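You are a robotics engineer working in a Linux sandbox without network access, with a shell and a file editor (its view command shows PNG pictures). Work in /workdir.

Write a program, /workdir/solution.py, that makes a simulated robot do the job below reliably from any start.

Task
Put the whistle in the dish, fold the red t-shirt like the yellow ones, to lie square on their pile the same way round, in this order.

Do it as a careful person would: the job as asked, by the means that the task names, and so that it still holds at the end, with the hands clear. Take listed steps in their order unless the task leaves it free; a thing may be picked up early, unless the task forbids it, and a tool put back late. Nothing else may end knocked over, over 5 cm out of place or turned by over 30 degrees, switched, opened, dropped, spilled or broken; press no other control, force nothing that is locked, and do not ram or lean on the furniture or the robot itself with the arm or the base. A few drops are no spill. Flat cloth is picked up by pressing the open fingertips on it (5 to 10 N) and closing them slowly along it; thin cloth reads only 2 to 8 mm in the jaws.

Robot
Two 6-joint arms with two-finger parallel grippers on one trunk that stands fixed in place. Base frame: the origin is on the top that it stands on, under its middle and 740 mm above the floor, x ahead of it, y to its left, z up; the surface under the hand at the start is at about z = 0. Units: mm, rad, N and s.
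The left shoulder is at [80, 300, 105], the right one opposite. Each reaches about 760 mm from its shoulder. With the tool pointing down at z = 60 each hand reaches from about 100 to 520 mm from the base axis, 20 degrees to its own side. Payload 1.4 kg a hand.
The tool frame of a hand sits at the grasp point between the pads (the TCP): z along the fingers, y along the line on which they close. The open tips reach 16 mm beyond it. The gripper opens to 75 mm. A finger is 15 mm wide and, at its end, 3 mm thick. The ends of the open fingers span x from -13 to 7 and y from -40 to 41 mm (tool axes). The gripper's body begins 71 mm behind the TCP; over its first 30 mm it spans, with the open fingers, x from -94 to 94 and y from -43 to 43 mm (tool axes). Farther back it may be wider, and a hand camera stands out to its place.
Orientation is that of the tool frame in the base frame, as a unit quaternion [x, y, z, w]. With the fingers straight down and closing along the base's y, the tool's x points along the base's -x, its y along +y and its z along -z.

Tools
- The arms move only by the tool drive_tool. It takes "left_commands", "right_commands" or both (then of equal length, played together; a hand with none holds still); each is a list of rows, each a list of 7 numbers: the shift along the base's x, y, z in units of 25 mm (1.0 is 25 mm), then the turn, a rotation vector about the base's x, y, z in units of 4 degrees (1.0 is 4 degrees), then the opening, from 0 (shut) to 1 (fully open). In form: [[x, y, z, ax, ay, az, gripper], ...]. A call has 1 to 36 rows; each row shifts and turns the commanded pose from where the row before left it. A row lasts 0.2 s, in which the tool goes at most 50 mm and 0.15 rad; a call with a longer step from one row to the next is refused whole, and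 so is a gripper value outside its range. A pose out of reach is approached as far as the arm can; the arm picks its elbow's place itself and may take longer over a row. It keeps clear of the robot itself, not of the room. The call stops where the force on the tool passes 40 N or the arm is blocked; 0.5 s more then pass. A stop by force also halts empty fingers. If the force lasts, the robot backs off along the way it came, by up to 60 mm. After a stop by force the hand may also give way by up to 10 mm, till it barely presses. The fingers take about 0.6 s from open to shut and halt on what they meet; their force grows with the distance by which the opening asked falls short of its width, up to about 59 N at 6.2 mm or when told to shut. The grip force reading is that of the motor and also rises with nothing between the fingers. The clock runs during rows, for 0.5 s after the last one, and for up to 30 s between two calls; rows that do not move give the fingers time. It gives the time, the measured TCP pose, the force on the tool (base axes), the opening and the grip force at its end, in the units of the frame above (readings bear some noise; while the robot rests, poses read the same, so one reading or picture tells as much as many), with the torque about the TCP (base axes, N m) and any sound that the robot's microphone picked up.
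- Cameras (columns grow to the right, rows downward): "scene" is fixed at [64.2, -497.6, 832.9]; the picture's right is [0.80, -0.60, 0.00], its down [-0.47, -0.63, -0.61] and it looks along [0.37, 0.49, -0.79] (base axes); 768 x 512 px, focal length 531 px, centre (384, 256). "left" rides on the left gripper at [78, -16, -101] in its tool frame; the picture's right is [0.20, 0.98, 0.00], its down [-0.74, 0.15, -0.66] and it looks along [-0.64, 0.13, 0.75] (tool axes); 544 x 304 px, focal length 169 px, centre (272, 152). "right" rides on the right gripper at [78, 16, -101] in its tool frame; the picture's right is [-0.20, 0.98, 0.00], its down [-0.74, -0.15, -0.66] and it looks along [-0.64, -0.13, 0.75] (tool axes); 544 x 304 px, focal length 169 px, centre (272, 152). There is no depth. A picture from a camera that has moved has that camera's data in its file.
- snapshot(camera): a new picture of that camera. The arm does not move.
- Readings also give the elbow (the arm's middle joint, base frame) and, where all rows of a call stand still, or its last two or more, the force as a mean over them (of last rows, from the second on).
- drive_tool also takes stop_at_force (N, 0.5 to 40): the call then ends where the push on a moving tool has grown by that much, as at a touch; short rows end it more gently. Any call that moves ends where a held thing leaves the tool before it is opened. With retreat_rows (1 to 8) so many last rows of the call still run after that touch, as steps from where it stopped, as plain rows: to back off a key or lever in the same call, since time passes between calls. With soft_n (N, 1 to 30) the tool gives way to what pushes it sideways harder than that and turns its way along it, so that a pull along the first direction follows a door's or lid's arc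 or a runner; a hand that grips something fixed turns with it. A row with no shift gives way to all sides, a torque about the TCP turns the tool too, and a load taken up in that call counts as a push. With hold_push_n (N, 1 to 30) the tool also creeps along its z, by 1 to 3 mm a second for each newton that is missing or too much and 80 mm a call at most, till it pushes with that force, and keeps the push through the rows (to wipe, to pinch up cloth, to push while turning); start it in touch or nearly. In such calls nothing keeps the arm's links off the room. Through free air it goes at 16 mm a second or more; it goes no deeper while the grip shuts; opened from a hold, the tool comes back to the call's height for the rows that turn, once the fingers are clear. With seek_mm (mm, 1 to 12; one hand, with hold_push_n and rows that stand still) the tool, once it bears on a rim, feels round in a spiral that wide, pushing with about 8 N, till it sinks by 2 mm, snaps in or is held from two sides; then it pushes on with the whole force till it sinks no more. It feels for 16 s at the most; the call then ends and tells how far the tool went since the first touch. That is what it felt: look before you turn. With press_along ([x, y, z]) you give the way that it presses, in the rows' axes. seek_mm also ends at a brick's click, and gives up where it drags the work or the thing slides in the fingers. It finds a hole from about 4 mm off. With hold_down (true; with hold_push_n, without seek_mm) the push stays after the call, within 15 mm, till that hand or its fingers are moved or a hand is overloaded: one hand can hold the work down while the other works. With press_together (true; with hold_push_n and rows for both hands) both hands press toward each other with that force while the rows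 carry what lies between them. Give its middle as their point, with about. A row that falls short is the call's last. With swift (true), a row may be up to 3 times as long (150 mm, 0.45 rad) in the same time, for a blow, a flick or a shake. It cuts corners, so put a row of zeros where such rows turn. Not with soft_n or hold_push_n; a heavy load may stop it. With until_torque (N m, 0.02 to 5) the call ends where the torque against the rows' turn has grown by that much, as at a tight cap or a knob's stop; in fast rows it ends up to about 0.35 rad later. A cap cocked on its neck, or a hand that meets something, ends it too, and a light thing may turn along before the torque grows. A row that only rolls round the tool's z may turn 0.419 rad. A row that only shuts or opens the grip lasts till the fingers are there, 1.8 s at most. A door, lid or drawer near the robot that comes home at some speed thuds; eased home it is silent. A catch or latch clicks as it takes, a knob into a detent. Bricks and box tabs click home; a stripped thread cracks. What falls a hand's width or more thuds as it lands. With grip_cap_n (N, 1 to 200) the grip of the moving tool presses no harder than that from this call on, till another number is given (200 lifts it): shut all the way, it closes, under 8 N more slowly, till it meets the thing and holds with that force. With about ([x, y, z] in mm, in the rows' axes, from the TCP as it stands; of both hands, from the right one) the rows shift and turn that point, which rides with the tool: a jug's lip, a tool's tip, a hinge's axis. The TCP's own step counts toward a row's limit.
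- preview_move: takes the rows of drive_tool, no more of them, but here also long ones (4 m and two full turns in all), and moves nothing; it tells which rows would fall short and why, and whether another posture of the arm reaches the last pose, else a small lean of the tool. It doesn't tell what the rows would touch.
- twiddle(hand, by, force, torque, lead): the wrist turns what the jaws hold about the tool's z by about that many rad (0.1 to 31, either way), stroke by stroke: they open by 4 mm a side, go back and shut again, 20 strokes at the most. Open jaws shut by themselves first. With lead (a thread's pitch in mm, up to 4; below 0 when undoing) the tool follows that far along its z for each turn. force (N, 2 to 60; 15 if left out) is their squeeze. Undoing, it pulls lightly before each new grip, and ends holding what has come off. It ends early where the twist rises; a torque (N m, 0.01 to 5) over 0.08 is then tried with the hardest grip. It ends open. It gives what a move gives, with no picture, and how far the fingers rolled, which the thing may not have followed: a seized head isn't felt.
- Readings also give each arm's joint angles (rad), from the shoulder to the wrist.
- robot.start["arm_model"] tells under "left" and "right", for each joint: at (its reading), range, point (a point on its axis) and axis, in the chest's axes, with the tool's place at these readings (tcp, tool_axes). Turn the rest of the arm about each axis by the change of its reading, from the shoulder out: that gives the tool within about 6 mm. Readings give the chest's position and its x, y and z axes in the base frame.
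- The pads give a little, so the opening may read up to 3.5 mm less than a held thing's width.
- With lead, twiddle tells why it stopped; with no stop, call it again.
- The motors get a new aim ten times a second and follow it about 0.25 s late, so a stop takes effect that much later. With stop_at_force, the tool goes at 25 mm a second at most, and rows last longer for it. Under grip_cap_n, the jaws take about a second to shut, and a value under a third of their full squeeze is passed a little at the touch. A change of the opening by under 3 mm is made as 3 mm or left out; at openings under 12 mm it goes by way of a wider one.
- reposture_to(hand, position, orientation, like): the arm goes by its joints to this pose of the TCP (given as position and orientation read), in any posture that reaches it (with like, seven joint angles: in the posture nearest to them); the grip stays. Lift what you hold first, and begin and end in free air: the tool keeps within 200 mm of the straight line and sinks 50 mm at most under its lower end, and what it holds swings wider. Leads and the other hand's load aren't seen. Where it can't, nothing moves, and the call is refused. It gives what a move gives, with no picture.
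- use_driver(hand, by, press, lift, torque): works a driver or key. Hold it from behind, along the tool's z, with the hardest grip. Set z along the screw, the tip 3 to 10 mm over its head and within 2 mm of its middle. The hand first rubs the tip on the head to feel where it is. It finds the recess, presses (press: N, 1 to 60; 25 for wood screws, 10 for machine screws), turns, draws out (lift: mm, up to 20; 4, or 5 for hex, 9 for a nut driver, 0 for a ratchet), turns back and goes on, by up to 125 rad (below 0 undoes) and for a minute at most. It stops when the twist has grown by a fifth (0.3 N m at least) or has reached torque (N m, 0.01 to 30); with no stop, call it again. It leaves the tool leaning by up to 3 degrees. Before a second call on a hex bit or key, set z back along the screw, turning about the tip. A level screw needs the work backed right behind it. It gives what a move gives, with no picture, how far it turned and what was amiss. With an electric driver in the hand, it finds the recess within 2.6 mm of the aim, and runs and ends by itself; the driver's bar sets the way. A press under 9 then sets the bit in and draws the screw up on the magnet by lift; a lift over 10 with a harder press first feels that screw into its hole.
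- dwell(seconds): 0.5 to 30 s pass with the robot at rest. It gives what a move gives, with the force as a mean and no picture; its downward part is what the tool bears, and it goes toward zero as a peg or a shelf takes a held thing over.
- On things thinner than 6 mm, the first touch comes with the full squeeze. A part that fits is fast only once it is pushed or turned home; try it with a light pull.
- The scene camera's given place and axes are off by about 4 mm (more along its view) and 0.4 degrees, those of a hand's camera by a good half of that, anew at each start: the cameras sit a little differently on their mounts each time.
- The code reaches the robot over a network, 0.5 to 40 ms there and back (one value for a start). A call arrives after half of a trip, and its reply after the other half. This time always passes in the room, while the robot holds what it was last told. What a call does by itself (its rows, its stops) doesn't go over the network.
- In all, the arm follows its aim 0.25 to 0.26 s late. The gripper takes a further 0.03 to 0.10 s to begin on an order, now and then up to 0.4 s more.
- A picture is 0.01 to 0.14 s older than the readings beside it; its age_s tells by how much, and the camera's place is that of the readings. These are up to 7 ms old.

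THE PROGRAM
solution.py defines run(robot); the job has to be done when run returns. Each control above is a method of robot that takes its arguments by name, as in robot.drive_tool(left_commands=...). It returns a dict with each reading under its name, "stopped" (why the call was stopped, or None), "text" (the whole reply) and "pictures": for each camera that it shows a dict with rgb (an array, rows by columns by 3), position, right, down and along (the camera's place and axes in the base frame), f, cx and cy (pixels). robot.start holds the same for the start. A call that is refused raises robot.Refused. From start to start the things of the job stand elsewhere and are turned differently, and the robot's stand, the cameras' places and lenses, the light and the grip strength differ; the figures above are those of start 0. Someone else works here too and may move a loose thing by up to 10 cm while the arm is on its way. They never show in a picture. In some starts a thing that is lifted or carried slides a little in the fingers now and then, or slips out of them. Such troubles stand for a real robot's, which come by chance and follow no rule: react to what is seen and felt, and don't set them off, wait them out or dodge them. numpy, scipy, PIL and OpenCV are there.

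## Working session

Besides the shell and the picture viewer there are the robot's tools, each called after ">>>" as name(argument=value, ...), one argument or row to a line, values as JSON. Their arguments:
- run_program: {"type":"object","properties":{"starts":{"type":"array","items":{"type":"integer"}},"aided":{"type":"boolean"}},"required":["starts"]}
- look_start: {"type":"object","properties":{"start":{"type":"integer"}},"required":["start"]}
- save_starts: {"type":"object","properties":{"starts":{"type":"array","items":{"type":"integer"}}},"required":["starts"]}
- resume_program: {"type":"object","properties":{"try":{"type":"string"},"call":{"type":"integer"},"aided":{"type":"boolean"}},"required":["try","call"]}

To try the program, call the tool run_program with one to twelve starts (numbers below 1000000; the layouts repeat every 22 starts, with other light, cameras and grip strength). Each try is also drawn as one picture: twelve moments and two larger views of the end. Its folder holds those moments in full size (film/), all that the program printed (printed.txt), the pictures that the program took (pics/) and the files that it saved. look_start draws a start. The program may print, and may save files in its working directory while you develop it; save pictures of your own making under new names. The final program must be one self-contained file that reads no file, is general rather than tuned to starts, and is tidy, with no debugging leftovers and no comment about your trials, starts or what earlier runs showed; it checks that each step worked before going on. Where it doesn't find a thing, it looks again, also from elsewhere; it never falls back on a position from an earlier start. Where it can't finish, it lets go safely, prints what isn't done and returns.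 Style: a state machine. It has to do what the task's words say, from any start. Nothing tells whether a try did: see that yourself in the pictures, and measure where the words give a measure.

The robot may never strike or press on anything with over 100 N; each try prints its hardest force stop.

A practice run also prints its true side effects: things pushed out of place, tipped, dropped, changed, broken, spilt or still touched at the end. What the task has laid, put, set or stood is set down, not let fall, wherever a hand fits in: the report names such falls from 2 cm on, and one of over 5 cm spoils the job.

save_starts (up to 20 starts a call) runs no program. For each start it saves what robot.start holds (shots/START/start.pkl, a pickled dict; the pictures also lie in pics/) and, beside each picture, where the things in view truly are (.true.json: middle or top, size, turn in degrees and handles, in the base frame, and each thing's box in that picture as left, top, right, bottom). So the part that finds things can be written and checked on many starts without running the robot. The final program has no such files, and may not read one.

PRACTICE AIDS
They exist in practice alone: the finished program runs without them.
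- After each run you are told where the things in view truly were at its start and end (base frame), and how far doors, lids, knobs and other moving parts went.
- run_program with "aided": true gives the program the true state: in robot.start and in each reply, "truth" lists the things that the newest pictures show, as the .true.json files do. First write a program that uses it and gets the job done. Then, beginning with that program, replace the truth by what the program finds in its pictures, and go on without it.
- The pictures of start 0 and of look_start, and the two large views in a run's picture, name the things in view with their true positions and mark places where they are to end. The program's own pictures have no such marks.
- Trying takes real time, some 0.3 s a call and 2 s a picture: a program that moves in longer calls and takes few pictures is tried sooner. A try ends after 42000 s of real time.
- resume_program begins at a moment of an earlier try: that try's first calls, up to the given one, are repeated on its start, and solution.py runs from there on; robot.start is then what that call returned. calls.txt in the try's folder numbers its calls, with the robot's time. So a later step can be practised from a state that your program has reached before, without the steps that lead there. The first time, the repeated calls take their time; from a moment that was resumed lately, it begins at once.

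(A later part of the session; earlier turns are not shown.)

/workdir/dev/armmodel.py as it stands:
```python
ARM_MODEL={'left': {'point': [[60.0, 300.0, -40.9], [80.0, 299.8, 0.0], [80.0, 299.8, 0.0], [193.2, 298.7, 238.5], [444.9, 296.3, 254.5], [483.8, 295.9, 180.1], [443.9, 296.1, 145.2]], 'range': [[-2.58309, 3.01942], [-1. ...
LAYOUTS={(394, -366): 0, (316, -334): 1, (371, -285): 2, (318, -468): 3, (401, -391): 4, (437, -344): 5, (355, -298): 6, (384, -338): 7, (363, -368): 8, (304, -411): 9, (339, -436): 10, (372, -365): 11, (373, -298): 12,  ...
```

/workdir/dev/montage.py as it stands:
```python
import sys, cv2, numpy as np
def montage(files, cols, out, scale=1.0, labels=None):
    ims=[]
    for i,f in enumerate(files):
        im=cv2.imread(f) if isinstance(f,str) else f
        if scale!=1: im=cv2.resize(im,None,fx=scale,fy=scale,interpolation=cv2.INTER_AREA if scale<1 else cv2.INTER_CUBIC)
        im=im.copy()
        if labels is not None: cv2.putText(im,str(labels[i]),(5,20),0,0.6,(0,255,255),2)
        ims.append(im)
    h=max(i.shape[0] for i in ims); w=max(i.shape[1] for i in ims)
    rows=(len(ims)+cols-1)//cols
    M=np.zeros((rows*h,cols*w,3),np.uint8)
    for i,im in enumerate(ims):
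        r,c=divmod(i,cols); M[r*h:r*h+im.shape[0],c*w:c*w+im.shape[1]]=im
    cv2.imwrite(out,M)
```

View /workdir/dev/m0.png

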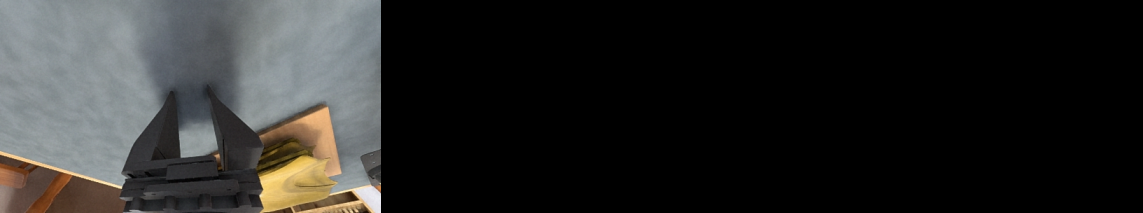

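```bash
cd /workdir && ls && ls dev src runs && cat src/base.py && cat dev/explib.py && cat dev/mk.sh
```

```text
dev
pics
runs
shots
solution.py
src
start0
dev:
armmodel.py
exp2.py
exp3.py
exp4.py
explib.py
m0.png
m1.png
mk.sh
mock.py
montage.py
util.py
views.py
z.png

runs:
003_start4
004_start4
005_start20
005_start27
005_start4
006_start16
006_start20
006_start21
006_start22
006_start24
006_start27
006_start28
006_start29
006_start37
006_start39
006_start4
006_start8
007_start26
007_start3
007_start8
007_start9

src:
base.py
import numpy as np
import cv2
from scipy import ndimage, optimize
from scipy.spatial.transform import Rotation

HANDS = ("left", "right")
UP = np.array([0.0, 0.0, 1.0])
OPEN_MM = 75.0


def vec(*values):
    return np.array(values, float)


def unit(v):
    return np.asarray(v, float) / max(np.linalg.norm(v), 1e-9)


def heading(angle):
    return vec(np.cos(angle), np.sin(angle), 0.0)


def wrap(angle, period=2 * np.pi):
    return (angle + period / 2) % period - period / 2


def other(hand):
    return "left" if hand == "right" else "right"


def turn(rotvec):
    return Rotation.from_rotvec(rotvec).as_matrix()


def turn_between(r0, r1):
    return Rotation.from_matrix(r1 @ r0.T).as_rotvec()


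def tool_frame(azimuth, lean=0.0, roll=0.0):
    """Fingers down, leaning toward the azimuth, closing across it; then rolled."""
    return Rotation.from_euler("ZYZ", [azimuth, np.pi - lean, roll]).as_matrix()


class Kinematics:
    """One arm: yaw, three parallel pitch joints, wrist swing and tool roll."""

    UPPER, FORE, WRIST, BEND = 264.0, 252.2, 74.0, 0.2402
    SHOULDER = (20.0, 105.0)
    TOOL = vec(44.0, 0.0, 166.3)

    def __init__(self, hand, model):
        self.sign = -1.0 if hand == "left" else 1.0
        self.base = vec(*model["point"][0][:2], 0.0)
        limits = np.delete(np.array(model["range"]), 2, axis=0)
        limits[0] = np.sort(self.sign * limits[0])
        limits[2, 0] = self.BEND + 0.12
        limits[4] -= np.pi / 2
        self.low, self.high = limits.T

    def from_readings(self, angles):
        q = np.delete(np.array(angles, float), 2)
        q[4] -= np.pi / 2
        q[[0, 4, 5]] *= self.sign
        return q

    def links(self, q):
        """Shoulder, elbow, wrist, swing joint and TCP, and the tool's axes."""
        out = heading(q[0])
        points = [self.base + self.SHOULDER[0] * out + self.SHOULDER[1] * UP]
        pitches = (q[1], q[1] + q[2] - self.BEND, q[1] + q[2] + q[3])
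        for length, pitch in zip((self.UPPER, self.FORE, self.WRIST), pitches):
            points.append(points[-1] + length * (np.sin(pitch) * out + np.cos(pitch) * UP))
        axes = turn(q[0] * UP) @ Rotation.from_euler("YXZ", [pitches[2], q[4], q[5]]).as_matrix()
        points.append(points[-1] + axes @ self.TOOL)
        return np.array(points), axes

    def forward(self, q):
        points, axes = self.links(q)
        return points[-1], axes

    def inverse(self, position, axes):
        """Joint angles for a pose, and their least margin to the limits (< 0: out of reach)."""
        swing = position - axes @ self.TOOL - self.base
        yaw = np.arctan2(swing[1], swing[0])
        out, side = heading(yaw), heading(yaw + np.pi / 2)
        pitch = np.arctan2(out @ axes[:, 2], axes[2, 2]) % (2 * np.pi)
        if pitch > 1.75 * np.pi:
            pitch -= 2 * np.pi
        r = np.hypot(swing[0], swing[1]) - self.SHOULDER[0] - self.WRIST * np.sin(pitch)
        z = swing[2] - self.SHOULDER[1] - self.WRIST * np.cos(pitch)
        cosine = (r * r + z * z - self.UPPER ** 2 - self.FORE ** 2) / (2 * self.UPPER * self.FORE)
        elbow = np.arccos(np.clip(cosine, -1, 1))
        lift = np.arctan2(r, z) - np.arctan2(self.FORE * np.sin(elbow), self.UPPER + self.FORE * np.cos(elbow))
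        q = vec(yaw, lift, elbow + self.BEND, pitch - lift - elbow - self.BEND,
                -np.arcsin(np.clip(side @ axes[:, 2], -1, 1)), np.arctan2(side @ axes[:, 0], side @ axes[:, 1]))
        margin = min(np.min(q - self.low), np.min(self.high - q)) - max(cosine - 1, 0)
        return q, margin

    def azimuth(self, position):
        return np.arctan2(position[1] - self.base[1], position[0] - self.base[0])

import time as _time, builtins as _b
_LOG=[]
def print(*a,**k):
    if not _LOG: _LOG.append(open('log.txt','w'))
    k['flush']=True; _b.print(*a,file=_LOG[0],**k)

class Bot:
    def __init__(self, robot):
        self.robot=robot; self.n=0
        self.r=dict(robot.start)
        model=robot.start.get('arm_model') or ARM_MODEL
        self.kin={h:Kinematics(h,model[h]) for h in HANDS}
        self.cmd={h:self.pose(h) for h in HANDS}
        self.grip={h:(1.0 if self.r[h+'_gripper_width']>70 else (0.0 if self.r[h+'_grip_force']>3 else self.r[h+'_gripper_width']/75)) for h in HANDS}
        self.truth=robot.start.get('truth')
        self.w0=_time.time(); print("began",_time.strftime("%H:%M:%S"))
    def pose(self,h):
        return np.array(self.r[h+'_position'],float), Rotation.from_quat(self.r[h+'_orientation']).as_matrix()
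    def log(self,tag,hands=HANDS):
        r=self.r
        print(f"[{self.n} {tag}] wall {_time.time()-self.w0:.0f} t {r['time']} stop {r['stopped']}", *[f"| {h} {r[h+'_position']} cmd {self.cmd[h][0].round()} F {r[h+'_force']} w {r[h+'_gripper_width']} gf {r[h+'_grip_force']}" for h in hands], flush=True)
    def play(self, tracks, tag='', **opt):
        n=max(len(t) for t in tracks.values())
        tracks={h:t+[t[-1]]*(n-len(t)) for h,t in tracks.items()}
        for k in range(0,n,36):
            args={}
            for h,t in tracks.items():
                rows=[]
                p,R=self.cmd[h]
                for p1,R1,g in t[k:k+36]:
                    rows.append([*map(float,(p1-p)/25),*map(float,np.degrees(turn_between(R,R1))/4),float(g)])
                    p,R=p1,R1
                self.cmd[h]=(p,R); self.grip[h]=g
                args[h+'_commands']=rows
            self.r=self.robot.drive_tool(**args,**opt); self.n+=1
            if self.r.get('truth'): self.truth=self.r['truth']
            self.log(tag,list(tracks))
            extra=[l for l in self.r['text'].split('\n') if not l.startswith(('left_','right_','time','chest')) and 'joints allow' not in l]
            if extra: print('   TEXT',extra)
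            if any('short' in l for l in extra):
                for h in tracks: self.cmd[h]=self.pose(h)
                return False
            if self.r['stopped'] or opt.get('hold_push_n'):
                for h in tracks: self.cmd[h]=self.pose(h)
            if self.r['stopped']: return False
        return True
    def tracks(self, goals, joint=False, step=48., ang=0.14, start=None, n=None):
        """goals: hand -> (p,R,g)"""
        start=start or self.cmd
        def make(h,n):
            p0,R0=start[h][:2]; p1,R1,g=goals[h]
            if g is None: g=self.grip[h]
            k=self.kin[h]; out=[]
            if joint:
                q0,_=k.inverse(p0,R0); q1,m=k.inverse(p1,R1)
                if m<0: print('WARN unreachable',h,p1,m,q1.round(2))
            rv=turn_between(R0,R1)
            for s in np.arange(1,n+1)/n:
                p,R=k.forward(q0+(q1-q0)*s) if joint else (p0+(p1-p0)*s,turn(rv*s)@R0)
                if not joint and k.inverse(p,R)[1]<0: print('WARN unreachable',h,p.round(),k.inverse(p,R)[0].round(2))
                out.append((p,R,g))
            return out
        n=n or 1
        while True:
            T={h:make(h,n) for h in goals}
            worst=0
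            for h,t in T.items():
                prev=start[h]
                for x in t:
                    worst=max(worst,np.linalg.norm(x[0]-prev[0])/step,np.linalg.norm(turn_between(prev[1],x[1]))/ang); prev=x
            if worst<=1: return T
            n=max(n+1,int(n*worst))
    def go(self, legs, tag='', **opt):
        """legs: list of (goals, kwargs)"""
        start=dict(self.cmd); all_={}
        hands={h for g,_ in legs for h in g}
        grips=dict(self.grip)
        for goals,kw in legs:
            goals={h:(goals[h] if h in goals else (start[h][0],start[h][1],None)) for h in hands}
            goals={h:(np.array(x[0],float),x[1],grips[h] if x[2] is None else x[2]) for h,x in goals.items()}
            T=self.tracks(goals,start=start,**kw)
            for h,t in T.items():
                all_.setdefault(h,[]).extend(t); start[h]=t[-1]; grips[h]=t[-1][2]
        return self.play(all_,tag,**opt)
    def setgrip(self, grips, tag='grip', n=1, **opt):
        return self.play({h:[(*self.cmd[h],g)]*n for h,g in grips.items()},tag,**opt)
    def snap(self,*cams):
        out=[]
        for c in cams:
            r=self.robot.snapshot(camera=c); self.n+=1
            if r.get('truth'): self.truth=r['truth']
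            out.append(r['pictures'][c])
            import json; json.dump({k:v for k,v in self.r.items() if k not in ('pictures','text','arm_model','truth')}|{'truth':self.truth},open(f'state_{self.n+1:03d}.json','w'))
        s=self.shirt()
        if s: print('   snap',cams,'call',self.n,{k:s[k] for k in ('own_corners','neck','lies_open','top_z') if k in s},flush=True)
        return out
    def shirt(self):
        for t in self.truth or []:
            if t['name']=='red t-shirt': return t
    def best(self,h,p,azs=None,leans=None,rolls=(0,),want=0.06):
        k=self.kin[h]
        for lean in (np.radians(np.arange(0,131,5)) if leans is None else leans):
            for az in ([k.azimuth(p)] if azs is None else azs):
                for roll in rolls:
                    R=tool_frame(az,lean,roll)
                    if k.inverse(np.array(p,float),R)[1]>want: return R
        print('WARN no pose',h,p); return tool_frame(k.azimuth(p),np.pi/2)

def layout(b):
    c=np.array(b.shirt()['centre'][:2]); return LAYOUTS[min(LAYOUTS,key=lambda k:np.linalg.norm(c-k))]
def xproject(c,P):
    d=np.asarray(P,float)-c['position']; z=d@c['along']
    return np.stack([c['cx']+c['f']*(d@c['right'])/z, c['cy']+c['f']*(d@c['down'])/z],-1), z
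def xred(c,z=3):
    X,Y=np.meshgrid(np.arange(60,620,2.),np.arange(-700,200,2.),indexing='ij')
    uv,d=xproject(c,np.stack([X,Y,0*X+z],-1)); uv[d<1]=-10
    im=cv2.remap(c['rgb'],(uv[...,0]-.5).astype('f4'),(uv[...,1]-.5).astype('f4'),cv2.INTER_LINEAR)
    l=np.log(im.astype('f4')+8); a=l[...,0]-l[...,1]; bb=l[...,1]-l[...,2]
    m=ndimage.binary_opening((a-bb>.35)&(a>.45)&(a<1.3))
    lab,n=ndimage.label(m)
    if n==0: return np.zeros((0,2))
    m=lab==1+np.argmax(np.bincount(lab.ravel())[1:])
    return np.stack([X[m],Y[m]],1)
FAST=dict(joint=True,step=100,ang=.3)
VIEWQ={'left':vec(-1.44,-0.36,0.91,1.18,-0.5,1.97),'right':vec(-0.16,-0.51,1.22,1.44,-0.56,1.22)}
def look(b,hands=HANDS):
    b.go([({h:(*b.kin[h].forward(VIEWQ[h]),None) for h in hands},FAST)],'view',swift=True)
    return b.snap('scene',*hands)
def pinch(b,targets,g=0.5,push=6,rows=4,above=70):
    """targets: hand->(p,R)"""
    b.go([({h:(vec(p[0],p[1],15)-R[:,2]*above,R,g) for h,(p,R) in targets.items()},FAST)],'above',swift=True)
    b.snap(*targets)
    b.go([({h:(vec(p[0],p[1],16),R,g) for h,(p,R) in targets.items()},dict(step=30))],'down')
    b.play({h:[(*b.cmd[h],g)]*2+[(*b.cmd[h],g*(1-k/rows)) for k in range(1,rows+1)] for h in targets},'pinch',hold_push_n=push)
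    b.snap(*targets)
#!/bin/bash
cd /workdir; cat src/base.py dev/armmodel.py dev/explib.py "$@" > solution.py
```

```bash
cd /workdir && cat dev/exp4.py && cat dev/util.py && ls runs/007_start3 runs/007_start3/pics && cat runs/007_start3/calls.txt | cut -c1-200
```

```text
def run(robot):
    b=Bot(robot)
    print(robot.start['text'])
    K=b.kin
    def both(pl,pr,tag):
        b.go([({'left':(*pl,.5),'right':(*pr,.5)},FAST)],tag,swift=True)
    park=(K['left'].forward(vec(1.3,-.3,1.0,1.3,0,0)),K['right'].forward(vec(-1.3,-.3,1.0,1.3,0,0)))
    up=(K['left'].forward(vec(0,0,1.2,1.3,0,0)),K['right'].forward(vec(0,0,1.2,1.3,0,0)))
    both(*up,'up'); b.snap('scene','left','right')
    both(*park,'park'); b.snap('scene')
    both(*up,'up'); b.snap('left','right')
    for ql,qr in [((-1.44,-0.36,0.91,1.18,-0.5,1.97),(-0.16,-0.51,1.22,1.44,-0.56,1.22)),
                  ((-1.2,-0.2,1.1,1.4,-0.3,1.6),(-0.87,0.09,0.93,1.45,-0.82,1.62)),
                  ((-.53,-0.04,1.28,0.84,0.57,-1.77),(-0.12,-0.68,1.47,1.34,-0.07,-1.75)),
                  ((-.3,-0.2,1.1,1.4,0.5,-1.5),(0.8,-0.3,1.1,1.4,0.5,-1.6))]:
        both(K['left'].forward(vec(*ql)),K['right'].forward(vec(*qr)),'view'); b.snap('left','right')
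    both(*up,'up')
    def pose(h,x,y,z,lean,roll): 
        p=vec(x,y,z); return p,tool_frame(K[h].azimuth(p),np.radians(lean),np.radians(roll))
    for L,R in [((400,50,150,25,0),(450,-400,150,15,0)),((400,50,150,25,80),(450,-400,150,15,80)),((400,50,150,25,-80),(450,-400,150,15,-80)),
                ((480,-60,130,45,0),(220,-450,130,5,0)),((200,-50,130,10,0),(220,-450,130,5,-80)),((200,-50,130,10,80),(220,-450,130,5,80))]:
        both(pose('left',*L),pose('right',*R),'low'); b.snap('left','right')
    both(*up,'up')
    for h,pts in (('right',[(450,-150,0),(170,-450,0),(200,-100,0),(450,-60,25)]),('left',[(480,-50,30),(180,-60,0),(330,-80,10)])):
        for x,y,lean in pts:
            p,R=pose(h,x,y,130,lean+8,0)
            b.go([({h:(p,R,.5)},FAST)],'over',swift=True)
            p,R=pose(h,x,y,70,lean,0)
            b.go([({h:(p,R,.5)},FAST)],'above',swift=True); b.snap(h)
            b.go([({h:(p-UP*48,R,.5)},{})],'down')
            b.setgrip({h:.5},'press',n=3,hold_push_n=6); b.snap(h,'scene')
            b.setgrip({h:.5},'press',n=3,hold_push_n=6)
            p,R=pose(h,x,y,130,lean+8,0)
            b.go([({h:(p,R,.5)},FAST)],'over',swift=True)
        both(*up,'up')
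    # self-collision previews near the right base
    for x,y in [(150,-430),(130,-400),(130,-450),(170,-380),(200,-300),(130,-200)]:
        for lean,roll in [(0,0),(20,0),(0,90),(0,-90),(-15,0)]:
            p,R=pose('right',x,y,20,lean,roll)
            p0,R0=b.cmd['right']; p1,R1=pose('right',x+40,y,140,max(lean,10),roll)
            rows=[[*((p1-p0)/25),*(np.degrees(turn_between(R0,R1))/4),.5],[*((p-p1)/25),*(np.degrees(turn_between(R1,R))/4),.5]]
            r=robot.preview_move(right_commands=[list(map(float,x)) for x in rows])
            print('preview',x,y,lean,roll,r['text'].replace('\n',' / ')[:300])
import pickle, json, numpy as np, cv2, sys, glob, os
sys.path.insert(0,'/workdir/dev')
from montage import montage
def load_pic(path):
    c=json.load(open(path[:-4]+'.json'))
    c={k:(np.array(v) if isinstance(v,list) else v) for k,v in c.items()}
    c['rgb']=cv2.imread(path)[:,:,::-1].copy()
    return c
def project(c,P):
    d=np.asarray(P,float)-c['position']
    z=d@c['along']
    return np.stack([c['cx']+c['f']*(d@c['right'])/z, c['cy']+c['f']*(d@c['down'])/z],-1), z
def top(c,z=0,x0=-100,x1=700,y0=-900,y1=550,res=2.0,grid=True):
    xs=np.arange(x1,x0,-res); ys=np.arange(y1,y0,-res)
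    X,Y=np.meshgrid(xs,ys,indexing='ij')
    uv,d=project(c,np.stack([X,Y,np.full_like(X,z)],-1))
    uv[d<=1]=-10
    im=cv2.remap(c['rgb'][:,:,::-1],(uv[...,0]-.5).astype('f4'),(uv[...,1]-.5).astype('f4'),cv2.INTER_CUBIC)
    im=np.ascontiguousarray(im)
    if grid:
        for x in range(int(np.ceil(x0/100))*100,int(x1),100):
            for y in range(int(np.ceil(y0/100))*100,int(y1),100):
                p=(int((y1-y)/res),int((x1-x)/res)); cv2.drawMarker(im,p,(0,255,0),cv2.MARKER_CROSS,5,1)
            cv2.putText(im,str(x),(0,int((x1-x)/res)),0,0.35,(0,255,255),1)
        for y in range(int(np.ceil(y0/100))*100,int(y1),100):
            cv2.putText(im,str(y),(int((y1-y)/res)-10,10),0,0.35,(0,255,255),1)
    return im
runs/007_start3:
calls.txt
film
film.png
log.txt
pics
printed.txt
solution.py
state_003.json
state_004.json
state_005.json
state_007.json
state_009.json
state_010.json
state_012.json
state_013.json
state_015.json
state_016.json
state_018.json
state_019.json
state_021.json
state_022.json
state_025.json
state_026.json
state_028.json
state_029.json
state_031.json
state_032.json
state_034.json
state_035.json
state_037.json
state_038.json
state_040.json
state_041.json
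state_045.json
state_048.json
state_049.json
state_054.json
state_057.json
state_058.json
state_063.json
state_066.json
state_067.json
state_072.json
state_075.json
state_076.json
state_082.json
state_085.json
state_086.json
state_091.json
state_094.json
state_095.json
state_100.json
state_103.json
state_104.json

runs/007_start3/pics:
000_left.json
000_left.png
000_right.json
000_right.png
000_scene.json
000_scene.png
002_scene.json
002_scene.png
003_left.json
003_left.png
004_right.json
004_right.png
006_scene.json
006_scene.png
008_left.json
008_left.png
009_right.json
009_right.png
011_left.json
011_left.png
012_right.json
012_right.png
015_left.json
015_left.png
016_right.json
016_right.png
018_left.json
018_left.png
019_right.json
019_right.png
021_left.json
021_left.png
022_right.json
022_right.png
026_left.json
026_left.png
027_right.json
027_right.png
029_left.json
029_left.png
030_right.json
030_right.png
033_left.json
033_left.png
034_right.json
034_right.png
036_left.json
036_left.png
037_right.json
037_right.png
039_left.json
039_left.png
040_right.json
040_right.png
043_left.json
043_left.png
044_right.json
044_right.png
048_right.json
048_right.png
052_right.json
052_right.png
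053_scene.json
053_scene.png
058_right.json
058_right.png
062_right.json
062_right.png
063_scene.json
063_scene.png
068_right.json
068_right.png
072_right.json
072_right.png
073_scene.json
073_scene.png
078_right.json
078_right.png
082_right.json
082_right.png
083_scene.json
083_scene.png
090_left.json
090_left.png
093_left.json
093_left.png
094_scene.json
094_scene.png
099_left.json
099_left.png
103_left.json
103_left.png
104_scene.json
104_scene.png
109_left.json
109_left.png
113_left.json
113_left.png
114_scene.json
114_scene.png
1 1.1 s drive_tool
2 1.2 s snapshot
3 1.2 s snapshot
4 1.2 s snapshot
5 2.8 s drive_tool
6 2.8 s snapshot
7 4.4 s drive_tool
8 4.4 s snapshot
9 4.4 s snapshot
10 7.2 s drive_tool
11 7.2 s snapshot
12 7.2 s snapshot
13 8.7 s drive_tool
14 8.8 s snapshot
15 8.8 s snapshot
16 12.1 s drive_tool
17 12.2 s snapshot
18 12.2 s snapshot
19 13.1 s drive_tool
20 13.1 s snapshot
21 13.2 s snapshot
22 15.4 s drive_tool
23 16.8 s drive_tool
24 16.8 s snapshot
25 16.8 s snapshot
26 18.3 s drive_tool
27 18.4 s snapshot
28 18.4 s snapshot
29 20.9 s drive_tool
30 21.0 s snapshot
31 21.0 s snapshot
32 22.9 s drive_tool
33 22.9 s snapshot
34 23.0 s snapshot
35 24.6 s drive_tool
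36 24.6 s snapshot
37 24.7 s snapshot
38 27.2 s drive_tool
39 27.2 s snapshot
40 27.3 s snapshot
41 29.8 s drive_tool
42 31.0 s drive_tool
43 31.7 s drive_tool
44 31.7 s snapshot
45 32.5 s drive_tool
46 33.6 s drive_tool
47 33.6 s snapshot
48 33.6 s snapshot
49 34.8 s drive_tool
50 35.7 s drive_tool
51 37.5 s drive_tool
52 38.2 s drive_tool
53 38.2 s snapshot
54 39.0 s drive_tool
55 40.1 s drive_tool
56 40.1 s snapshot
57 40.1 s snapshot
58 41.3 s drive_tool
59 42.2 s drive_tool
60 44.1 s drive_tool
61 44.9 s drive_tool
62 44.9 s snapshot
63 45.8 s drive_tool
64 47.0 s drive_tool
65 47.0 s snapshot
66 47.0 s snapshot
67 48.2 s drive_tool
68 49.1 s drive_tool
69 50.2 s drive_tool
70 51.0 s drive_tool
71 51.0 s snapshot
72 52.0 s drive_tool
73 53.1 s drive_tool
74 53.1 s snapshot
75 53.1 s snapshot
76 54.3 s drive_tool
77 55.2 s drive_tool
78 56.5 s drive_tool
79 58.1 s drive_tool
80 58.8 s drive_tool
81 58.8 s snapshot
82 59.8 s drive_tool
83 60.9 s drive_tool
84 60.9 s snapshot
85 61.0 s snapshot
86 62.1 s drive_tool
87 63.0 s drive_tool
88 64.4 s drive_tool
89 65.1 s drive_tool
90 65.1 s snapshot
91 65.9 s drive_tool
92 67.0 s drive_tool
93 67.0 s snapshot
94 67.1 s snapshot
95 68.2 s drive_tool
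96 69.1 s drive_tool
97 70.2 s drive_tool
98 70.9 s drive_tool
99 70.9 s snapshot
100 71.9 s drive_tool
101 73.0 s drive_tool
102 73.0 s snapshot
103 73.0 s snapshot
104 74.2 s drive_tool
105 75.2 s drive_tool
106 76.8 s drive_tool
107 76.8 s preview_move
108 76.8 s preview_move
109 76.8 s preview_move
110 76.8 s preview_move
111 76.9 s preview_move
112 76.9 s preview_move
113 76.9 s preview_move
114 76.9 s preview_move
115 77.0 s preview_move
116 77.0 s preview_move
117 77.0 s preview_move
118 77.0 s preview_move
119 77.0 s preview_move
120 77.1 s preview_move
121 77.1 s preview_move
122 77.1 s preview_move
123 77.1 s preview_move
124 77.2 s preview_move
125 77.2 s preview_move
126 77.2 s preview_move
127 77.2 s preview_move
128 77.2 s preview_move
129 77.3 s preview_move
130 77.3 s preview_move
131 77.3 s preview_move
132 77.3 s preview_move
133 77.3 s preview_move
134 77.4 s preview_move
135 77.4 s preview_move
136 77.4 s preview_move
```

View /workdir/start0/pics/000_scene.png

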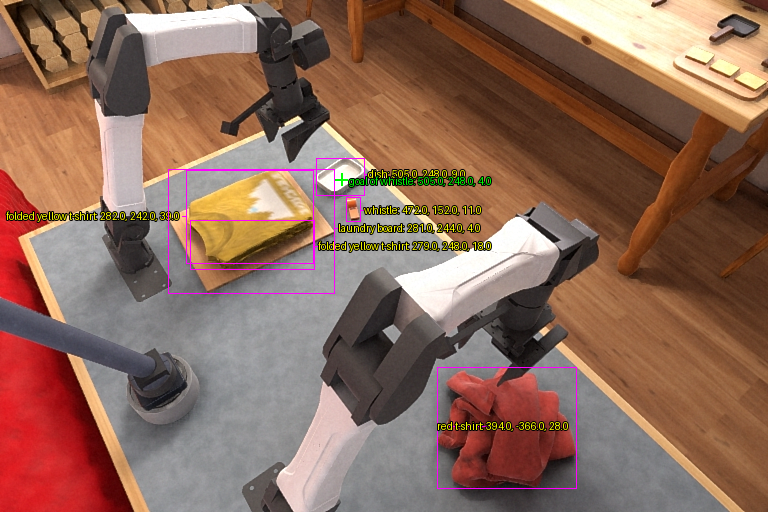

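View /workdir/runs/006_start4/film.png

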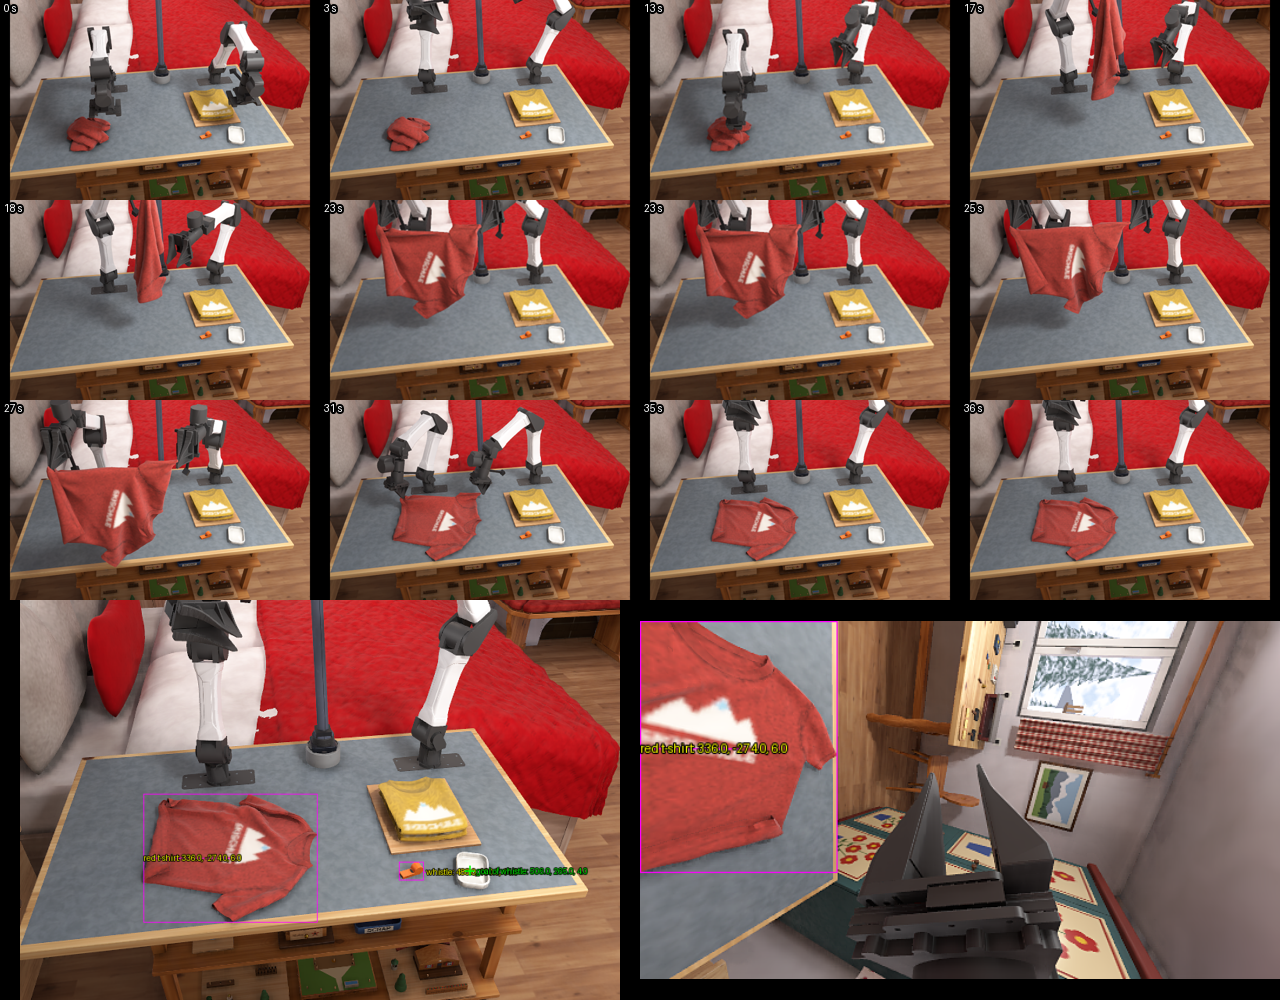

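```bash
cd /workdir && cat dev/exp3.py; cat runs/006_start4/calls.txt | tr '\n' ';'; echo; cat runs/006_start4/log.txt | cut -c1-260 | tail -40; cat dev/montage.py
```

```text
def lay(b,yl,yr,x0,x1,z0,step,z1=30):
    legs=[]
    def pose(h,x,z):
        p=vec(x,yl if h=='left' else yr,z); return (p,b.best(h,p,leans=np.radians(np.arange(20,131,5)),want=.1),0)
    b.go([({h:pose(h,x0,z0+50) for h in HANDS},dict(joint=True))],'start')
    b.snap('scene')
    for s in np.linspace(0,1,5):
        legs.append(({h:pose(h,x0+(x1-x0)*s,z0+(z1-z0)*s) for h in HANDS},dict(step=step,ang=.4)))
    b.go(legs,'lay',swift=True)
    b.snap('scene')
    b.setgrip({h:.4 for h in HANDS})
    b.go([({h:(b.cmd[h][0]-b.cmd[h][1][:,2]*60+UP*40,b.cmd[h][1],None) for h in HANDS},{})],'off')
    look(b)

def run(robot):
    b=Bot(robot)
    s=b.shirt(); c=np.array(s['centre']); oc=np.array(s['own_corners']); n=layout(b)
    kind,step={20:('hem',45),5:('hem',90),6:('hem',135),2:('hem',65),4:('side',45),0:('side',90),15:('side',60),17:('side',130),8:('chain',50),7:('chain',90),16:('chain',50),21:('chain',90)}[n]
    print(n,kind,step)
    look(b)
    if kind=='chain': p=c+vec(0,0,35)
    else:
        p=oc[0]+unit((c-oc[0])*vec(1,1,0))*3; p[2]=oc[0][2]+3
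    R=b.best('right',p+vec(0,0,100))
    L=tool_frame(-0.9,np.radians(50)); pl=b.kin['left'].base+heading(-0.7)*250+vec(0,0,250)
    b.go([({'right':(p+vec(0,0,110),R,0.4),'left':(pl,L,0.5)},FAST)],'over',swift=True)
    b.go([({'right':(p,R,0.4)},{})],'down')
    b.setgrip({'right':0},grip_cap_n=200)
    if kind=='chain':
        for it in range(3):
            p,R=b.cmd['right']
            last=it==2
            y0,y1=(-30,-560) if last else (-450,40)
            top=vec(330,y0,560); Rt=b.best('right',top)
            b.go([({'right':(p+vec(0,0,80),R,0)},{}),({'right':(top,Rt,0)},FAST)],'lift',swift=True)
            b.snap('scene')
            z0=560-min(min(q[2] for q in b.shirt()['own_corners']),b.shirt()['neck'][2])
            legs=[]
            for s in np.linspace(0,1,5):
                q=vec(330,y0+(y1-y0)*s,z0+(40-z0)*s); legs.append(({'right':(q,b.best('right',q,leans=np.radians(np.arange(20,131,5)),want=.1),0)},dict(step=step,ang=.4)))
            b.go(legs,'lay',swift=True)
            b.setgrip({'right':.5})
            b.go([({'right':(b.cmd['right'][0]+UP*100,b.cmd['right'][1],None)},dict(joint=True))],'off')
            pics=look(b)
            P=xred(pics[0]); d=vec(0,np.sign(y0-y1))
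            tip=P[np.argmax(P@d)]; near=P[np.linalg.norm(P-tip,axis=1)<30].mean(0)
            print('tip',tip,near)
            if it==1: break
            q=vec(*near,15)
            pinch(b,{'right':(q,b.best('right',q+UP*70))})
        return
    top=vec(380,-120,620); Rt=b.best('right',top)
    b.go([({'right':(p+vec(0,0,100),R,0)},{}),({'right':(top,Rt,0)},FAST)],'lift',swift=True)
    robot.dwell(seconds=1); b.n+=1
    b.snap('scene','left')
    j=1 if kind=='hem' else 3
    q=np.array(b.shirt()['own_corners'][j]); q[2]+=8
    Rl=b.best('left',q,leans=np.radians([80,90,70,100,60,50,40]))
    b.go([({'left':(q-Rl[:,2]*90,Rl,0.7)},FAST)],'pre',swift=True)
    b.snap('scene','left')
    q=np.array(b.shirt()['own_corners'][j]); q[2]+=8
    b.go([({'left':(q+Rl[:,2]*3,Rl,0.7)},{})],'in')
    b.snap('left')
    b.setgrip({'left':0},grip_cap_n=200)
    yc=-110 if kind=='hem' else -220
    w=130 if kind=='hem' else 170
    for k in range(8):
        pr=vec(380,yc-w,500); pl=vec(380,yc+w,500)
        b.go([({'right':(pr,b.best('right',pr),0),'left':(pl,b.best('left',pl),0)},dict(joint=True))],'spread')
        F=(b.r['right_force'][1]-b.r['left_force'][1])/2
        if F>4: break
        w+=15
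    b.snap('scene')
    w=(b.pose('left')[0][1]-b.pose('right')[0][1])/2+3
    if kind=='hem': lay(b,yc+w,yc-w,600,170,400,step)
    else: lay(b,yc+w,yc-w,580,150,400,step)
1 3.5 s drive_tool;2 3.5 s snapshot;3 3.5 s snapshot;4 3.5 s snapshot;5 6.0 s drive_tool;6 7.1 s drive_tool;7 12.6 s drive_tool;8 15.1 s drive_tool;9 16.6 s dwell;10 16.7 s snapshot;11 16.7 s snapshot;12 17.6 s drive_tool;13 17.6 s snapshot;14 17.6 s snapshot;15 18.6 s drive_tool;16 18.6 s snapshot;17 20.1 s drive_tool;18 22.2 s drive_tool;19 23.0 s drive_tool;20 23.8 s drive_tool;21 24.5 s drive_tool;22 25.2 s drive_tool;23 25.3 s snapshot;24 26.8 s drive_tool;25 26.8 s snapshot;26 30.8 s drive_tool;27 30.8 s snapshot;28 32.2 s drive_tool;29 33.3 s drive_tool;30 35.5 s drive_tool;31 35.5 s snapshot;32 35.5 s snapshot;33 35.5 s snapshot;
began 18:29:42
4 side 45
[1 view] wall 3 t 3.5 stop None | right [239.4, -206.5, 441.3] cmd [ 236. -203.  442.] F [-0.4, -0.3, 1.2] w 75.0 gf 0.0 | left [202.1, 111.3, 572.7] cmd [201. 112. 577.] F [0.0, 0.1, -1.2] w 75.0 gf 0.0
   snap ('scene', 'left', 'right') call 4 {'own_corners': [[405.0, -331.0, 36.0], [426.0, -384.0, 1.0], [391.0, -445.0, 1.0], [363.0, -290.0, 15.0]], 'neck': [341.0, -391.0, 2.0], 'lies_open': 0.2, 'top_z': 85.0}
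[5 over] wall 7 t 6.0 stop None | right [404.6, -337.8, 153.1] cmd [ 405. -334.  149.] F [-0.6, -0.2, -0.5] w 30.2 gf 0.2 | left [251.8, 139.6, 251.6] cmd [251. 139. 250.] F [0.2, -1.0, 2.2] w 38.0 gf 0.1
[6 down] wall 24 t 7.1 stop None | right [407.6, -335.7, 46.6] cmd [ 405. -334.   39.] F [0.4, -0.3, 3.0] w 30.2 gf 0.1
[7 grip] wall 203 t 12.6 stop None | right [406.3, -335.6, 44.0] cmd [ 405. -334.   39.] F [-0.7, -0.7, 0.5] w 3.8 gf 18.8
[8 lift] wall 272 t 15.1 stop None | right [384.4, -117.0, 613.1] cmd [ 380. -120.  620.] F [-1.1, -1.5, -3.7] w 3.7 gf 18.1
   snap ('scene', 'left') call 11 {'own_corners': [[379.0, -107.0, 625.0], [338.0, -45.0, 429.0], [397.0, -105.0, 192.0], [378.0, -64.0, 280.0]], 'neck': [326.0, -172.0, 237.0], 'lies_open': 0.1, 'top_z': 644.0}
[12 pre] wall 333 t 17.6 stop None | left [318.6, 4.5, 311.8] cmd [320.   3. 304.] F [0.5, 0.3, 0.8] w 53.0 gf 0.1
   snap ('scene', 'left') call 14 {'own_corners': [[379.0, -107.0, 626.0], [334.0, -68.0, 428.0], [415.0, -74.0, 191.0], [370.0, -58.0, 281.0]], 'neck': [327.0, -167.0, 236.0], 'lies_open': 0.1, 'top_z': 644.0}
[15 in] wall 356 t 18.6 stop None | left [370.5, -56.9, 286.7] cmd [372. -60. 288.] F [-1.9, 2.3, -0.9] w 53.0 gf 0.0
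   snap ('left',) call 16 {'own_corners': [[379.0, -107.0, 626.0], [341.0, -78.0, 426.0], [441.0, -59.0, 193.0], [384.0, -58.0, 280.0]], 'neck': [341.0, -162.0, 232.0], 'lies_open': 0.11, 'top_z': 644.0}
[17 grip] wall 390 t 20.1 stop None | left [371.3, -57.5, 286.7] cmd [372. -60. 288.] F [-1.0, 1.4, 0.9] w 1.0 gf 55.5
[18 spread] wall 433 t 22.2 stop None | right [380.4, -388.4, 497.7] cmd [ 380. -390.  500.] F [0.1, 1.0, -0.1] w 3.6 gf 17.6 | left [378.0, -51.1, 498.8] cmd [380. -50. 500.] F [-1.7, 0.3, -2.8] w 1.0 gf 55.9
[19 spread] wall 445 t 23.0 stop None | right [378.1, -401.1, 497.0] cmd [ 380. -405.  500.] F [-0.2, 1.4, 1.2] w 3.6 gf 17.5 | left [380.2, -45.9, 488.1] cmd [380. -35. 500.] F [1.7, -3.8, 4.7] w 1.0 gf 56.1
[20 spread] wall 464 t 23.8 stop None | right [380.2, -411.7, 497.7] cmd [ 380. -420.  500.] F [0.0, 3.3, -3.4] w 3.7 gf 17.6 | left [379.8, -32.3, 489.6] cmd [380. -20. 500.] F [1.5, -3.5, 3.7] w 1.0 gf 56.4
[21 spread] wall 479 t 24.5 stop None | right [381.2, -419.3, 498.8] cmd [ 380. -435.  500.] F [-0.4, 1.7, 1.7] w 3.8 gf 18.7 | left [377.4, -22.2, 489.5] cmd [380.  -5. 500.] F [0.7, -4.2, 3.4] w 1.0 gf 56.2
[22 spread] wall 498 t 25.2 stop None | right [382.3, -425.9, 498.4] cmd [ 380. -450.  500.] F [0.0, 5.1, -0.2] w 4.0 gf 19.4 | left [373.2, -10.5, 496.8] cmd [380.  10. 500.] F [0.0, -5.5, -1.4] w 1.0 gf 56.2
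   snap ('scene',) call 23 {'own_corners': [[389.0, -424.0, 499.0], [424.0, -346.0, 296.0], [383.0, -244.0, 109.0], [389.0, -29.0, 497.0]], 'neck': [402.0, -132.0, 275.0], 'lies_open': 0.15, 'top_z': 515.0}
[24 start] wall 526 t 26.8 stop None | right [577.8, -416.4, 450.6] cmd [ 580. -431.  450.] F [-2.0, 1.3, -0.7] w 3.6 gf 17.6 | left [567.6, -21.5, 449.0] cmd [580.  -9. 450.] F [-1.6, -2.5, -1.7] w 1.0 gf 55.7
   snap ('scene',) call 25 {'own_corners': [[588.0, -409.0, 453.0], [644.0, -349.0, 249.0], [628.0, -256.0, 56.0], [586.0, -35.0, 452.0]], 'neck': [596.0, -117.0, 221.0], 'lies_open': 0.18, 'top_z': 471.0}
[26 lay] wall 597 t 30.8 stop None | right [193.9, -420.3, 70.1] cmd [ 150. -431.   30.] F [2.9, 0.5, 2.9] w 3.5 gf 17.3 | left [176.1, -22.5, 56.0] cmd [150.  -9.  30.] F [0.6, -4.0, -0.3] w 0.8 gf 55.3
   snap ('scene',) call 27 {'own_corners': [[198.0, -414.0, 54.0], [410.0, -399.0, 17.0], [545.0, -260.0, 1.0], [194.0, -35.0, 39.0]], 'neck': [396.0, -81.0, 2.0], 'lies_open': 0.8, 'top_z': 65.0}
[28 grip] wall 620 t 32.2 stop None | left [174.4, -13.4, 53.6] cmd [150.  -9.  30.] F [0.6, -1.8, 0.0] w 29.8 gf 0.1 | right [194.9, -416.2, 69.5] cmd [ 150. -431.   30.] F [0.0, 0.4, 0.6] w 30.5 gf 0.0
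[29 off] wall 628 t 33.3 stop None | right [183.1, -410.9, 160.7] cmd [ 138. -414.  126.] F [0.2, -0.3, -1.4] w 30.5 gf 0.0 | left [167.1, 12.7, 142.9] cmd [144.  10. 126.] F [-0.3, 1.0, -1.9] w 29.8 gf 0.0
[30 view] wall 629 t 35.5 stop None | right [279.1, -209.4, 479.5] cmd [ 236. -203.  442.] F [0.3, 0.5, -1.3] w 30.5 gf 0.0 | left [228.3, 111.3, 595.4] cmd [201. 112. 577.] F [1.2, 0.0, 0.6] w 29.8 gf 0.0
   snap ('scene', 'left', 'right') call 33 {'own_corners': [[182.0, -421.0, 21.0], [413.0, -406.0, 18.0], [545.0, -257.0, 1.0], [207.0, -232.0, 28.0]], 'neck': [381.0, -85.0, 2.0], 'lies_open': 0.79, 'top_z': 28.0}
import sys, cv2, numpy as np
def montage(files, cols, out, scale=1.0, labels=None):
    ims=[]
    for i,f in enumerate(files):
        im=cv2.imread(f) if isinstance(f,str) else f
        if scale!=1: im=cv2.resize(im,None,fx=scale,fy=scale,interpolation=cv2.INTER_AREA if scale<1 else cv2.INTER_CUBIC)
        im=im.copy()
        if labels is not None: cv2.putText(im,str(labels[i]),(5,20),0,0.6,(0,255,255),2)
        ims.append(im)
    h=max(i.shape[0] for i in ims); w=max(i.shape[1] for i in ims)
    rows=(len(ims)+cols-1)//cols
    M=np.zeros((rows*h,cols*w,3),np.uint8)
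    for i,im in enumerate(ims):
        r,c=divmod(i,cols); M[r*h:r*h+im.shape[0],c*w:c*w+im.shape[1]]=im
    cv2.imwrite(out,M)
```

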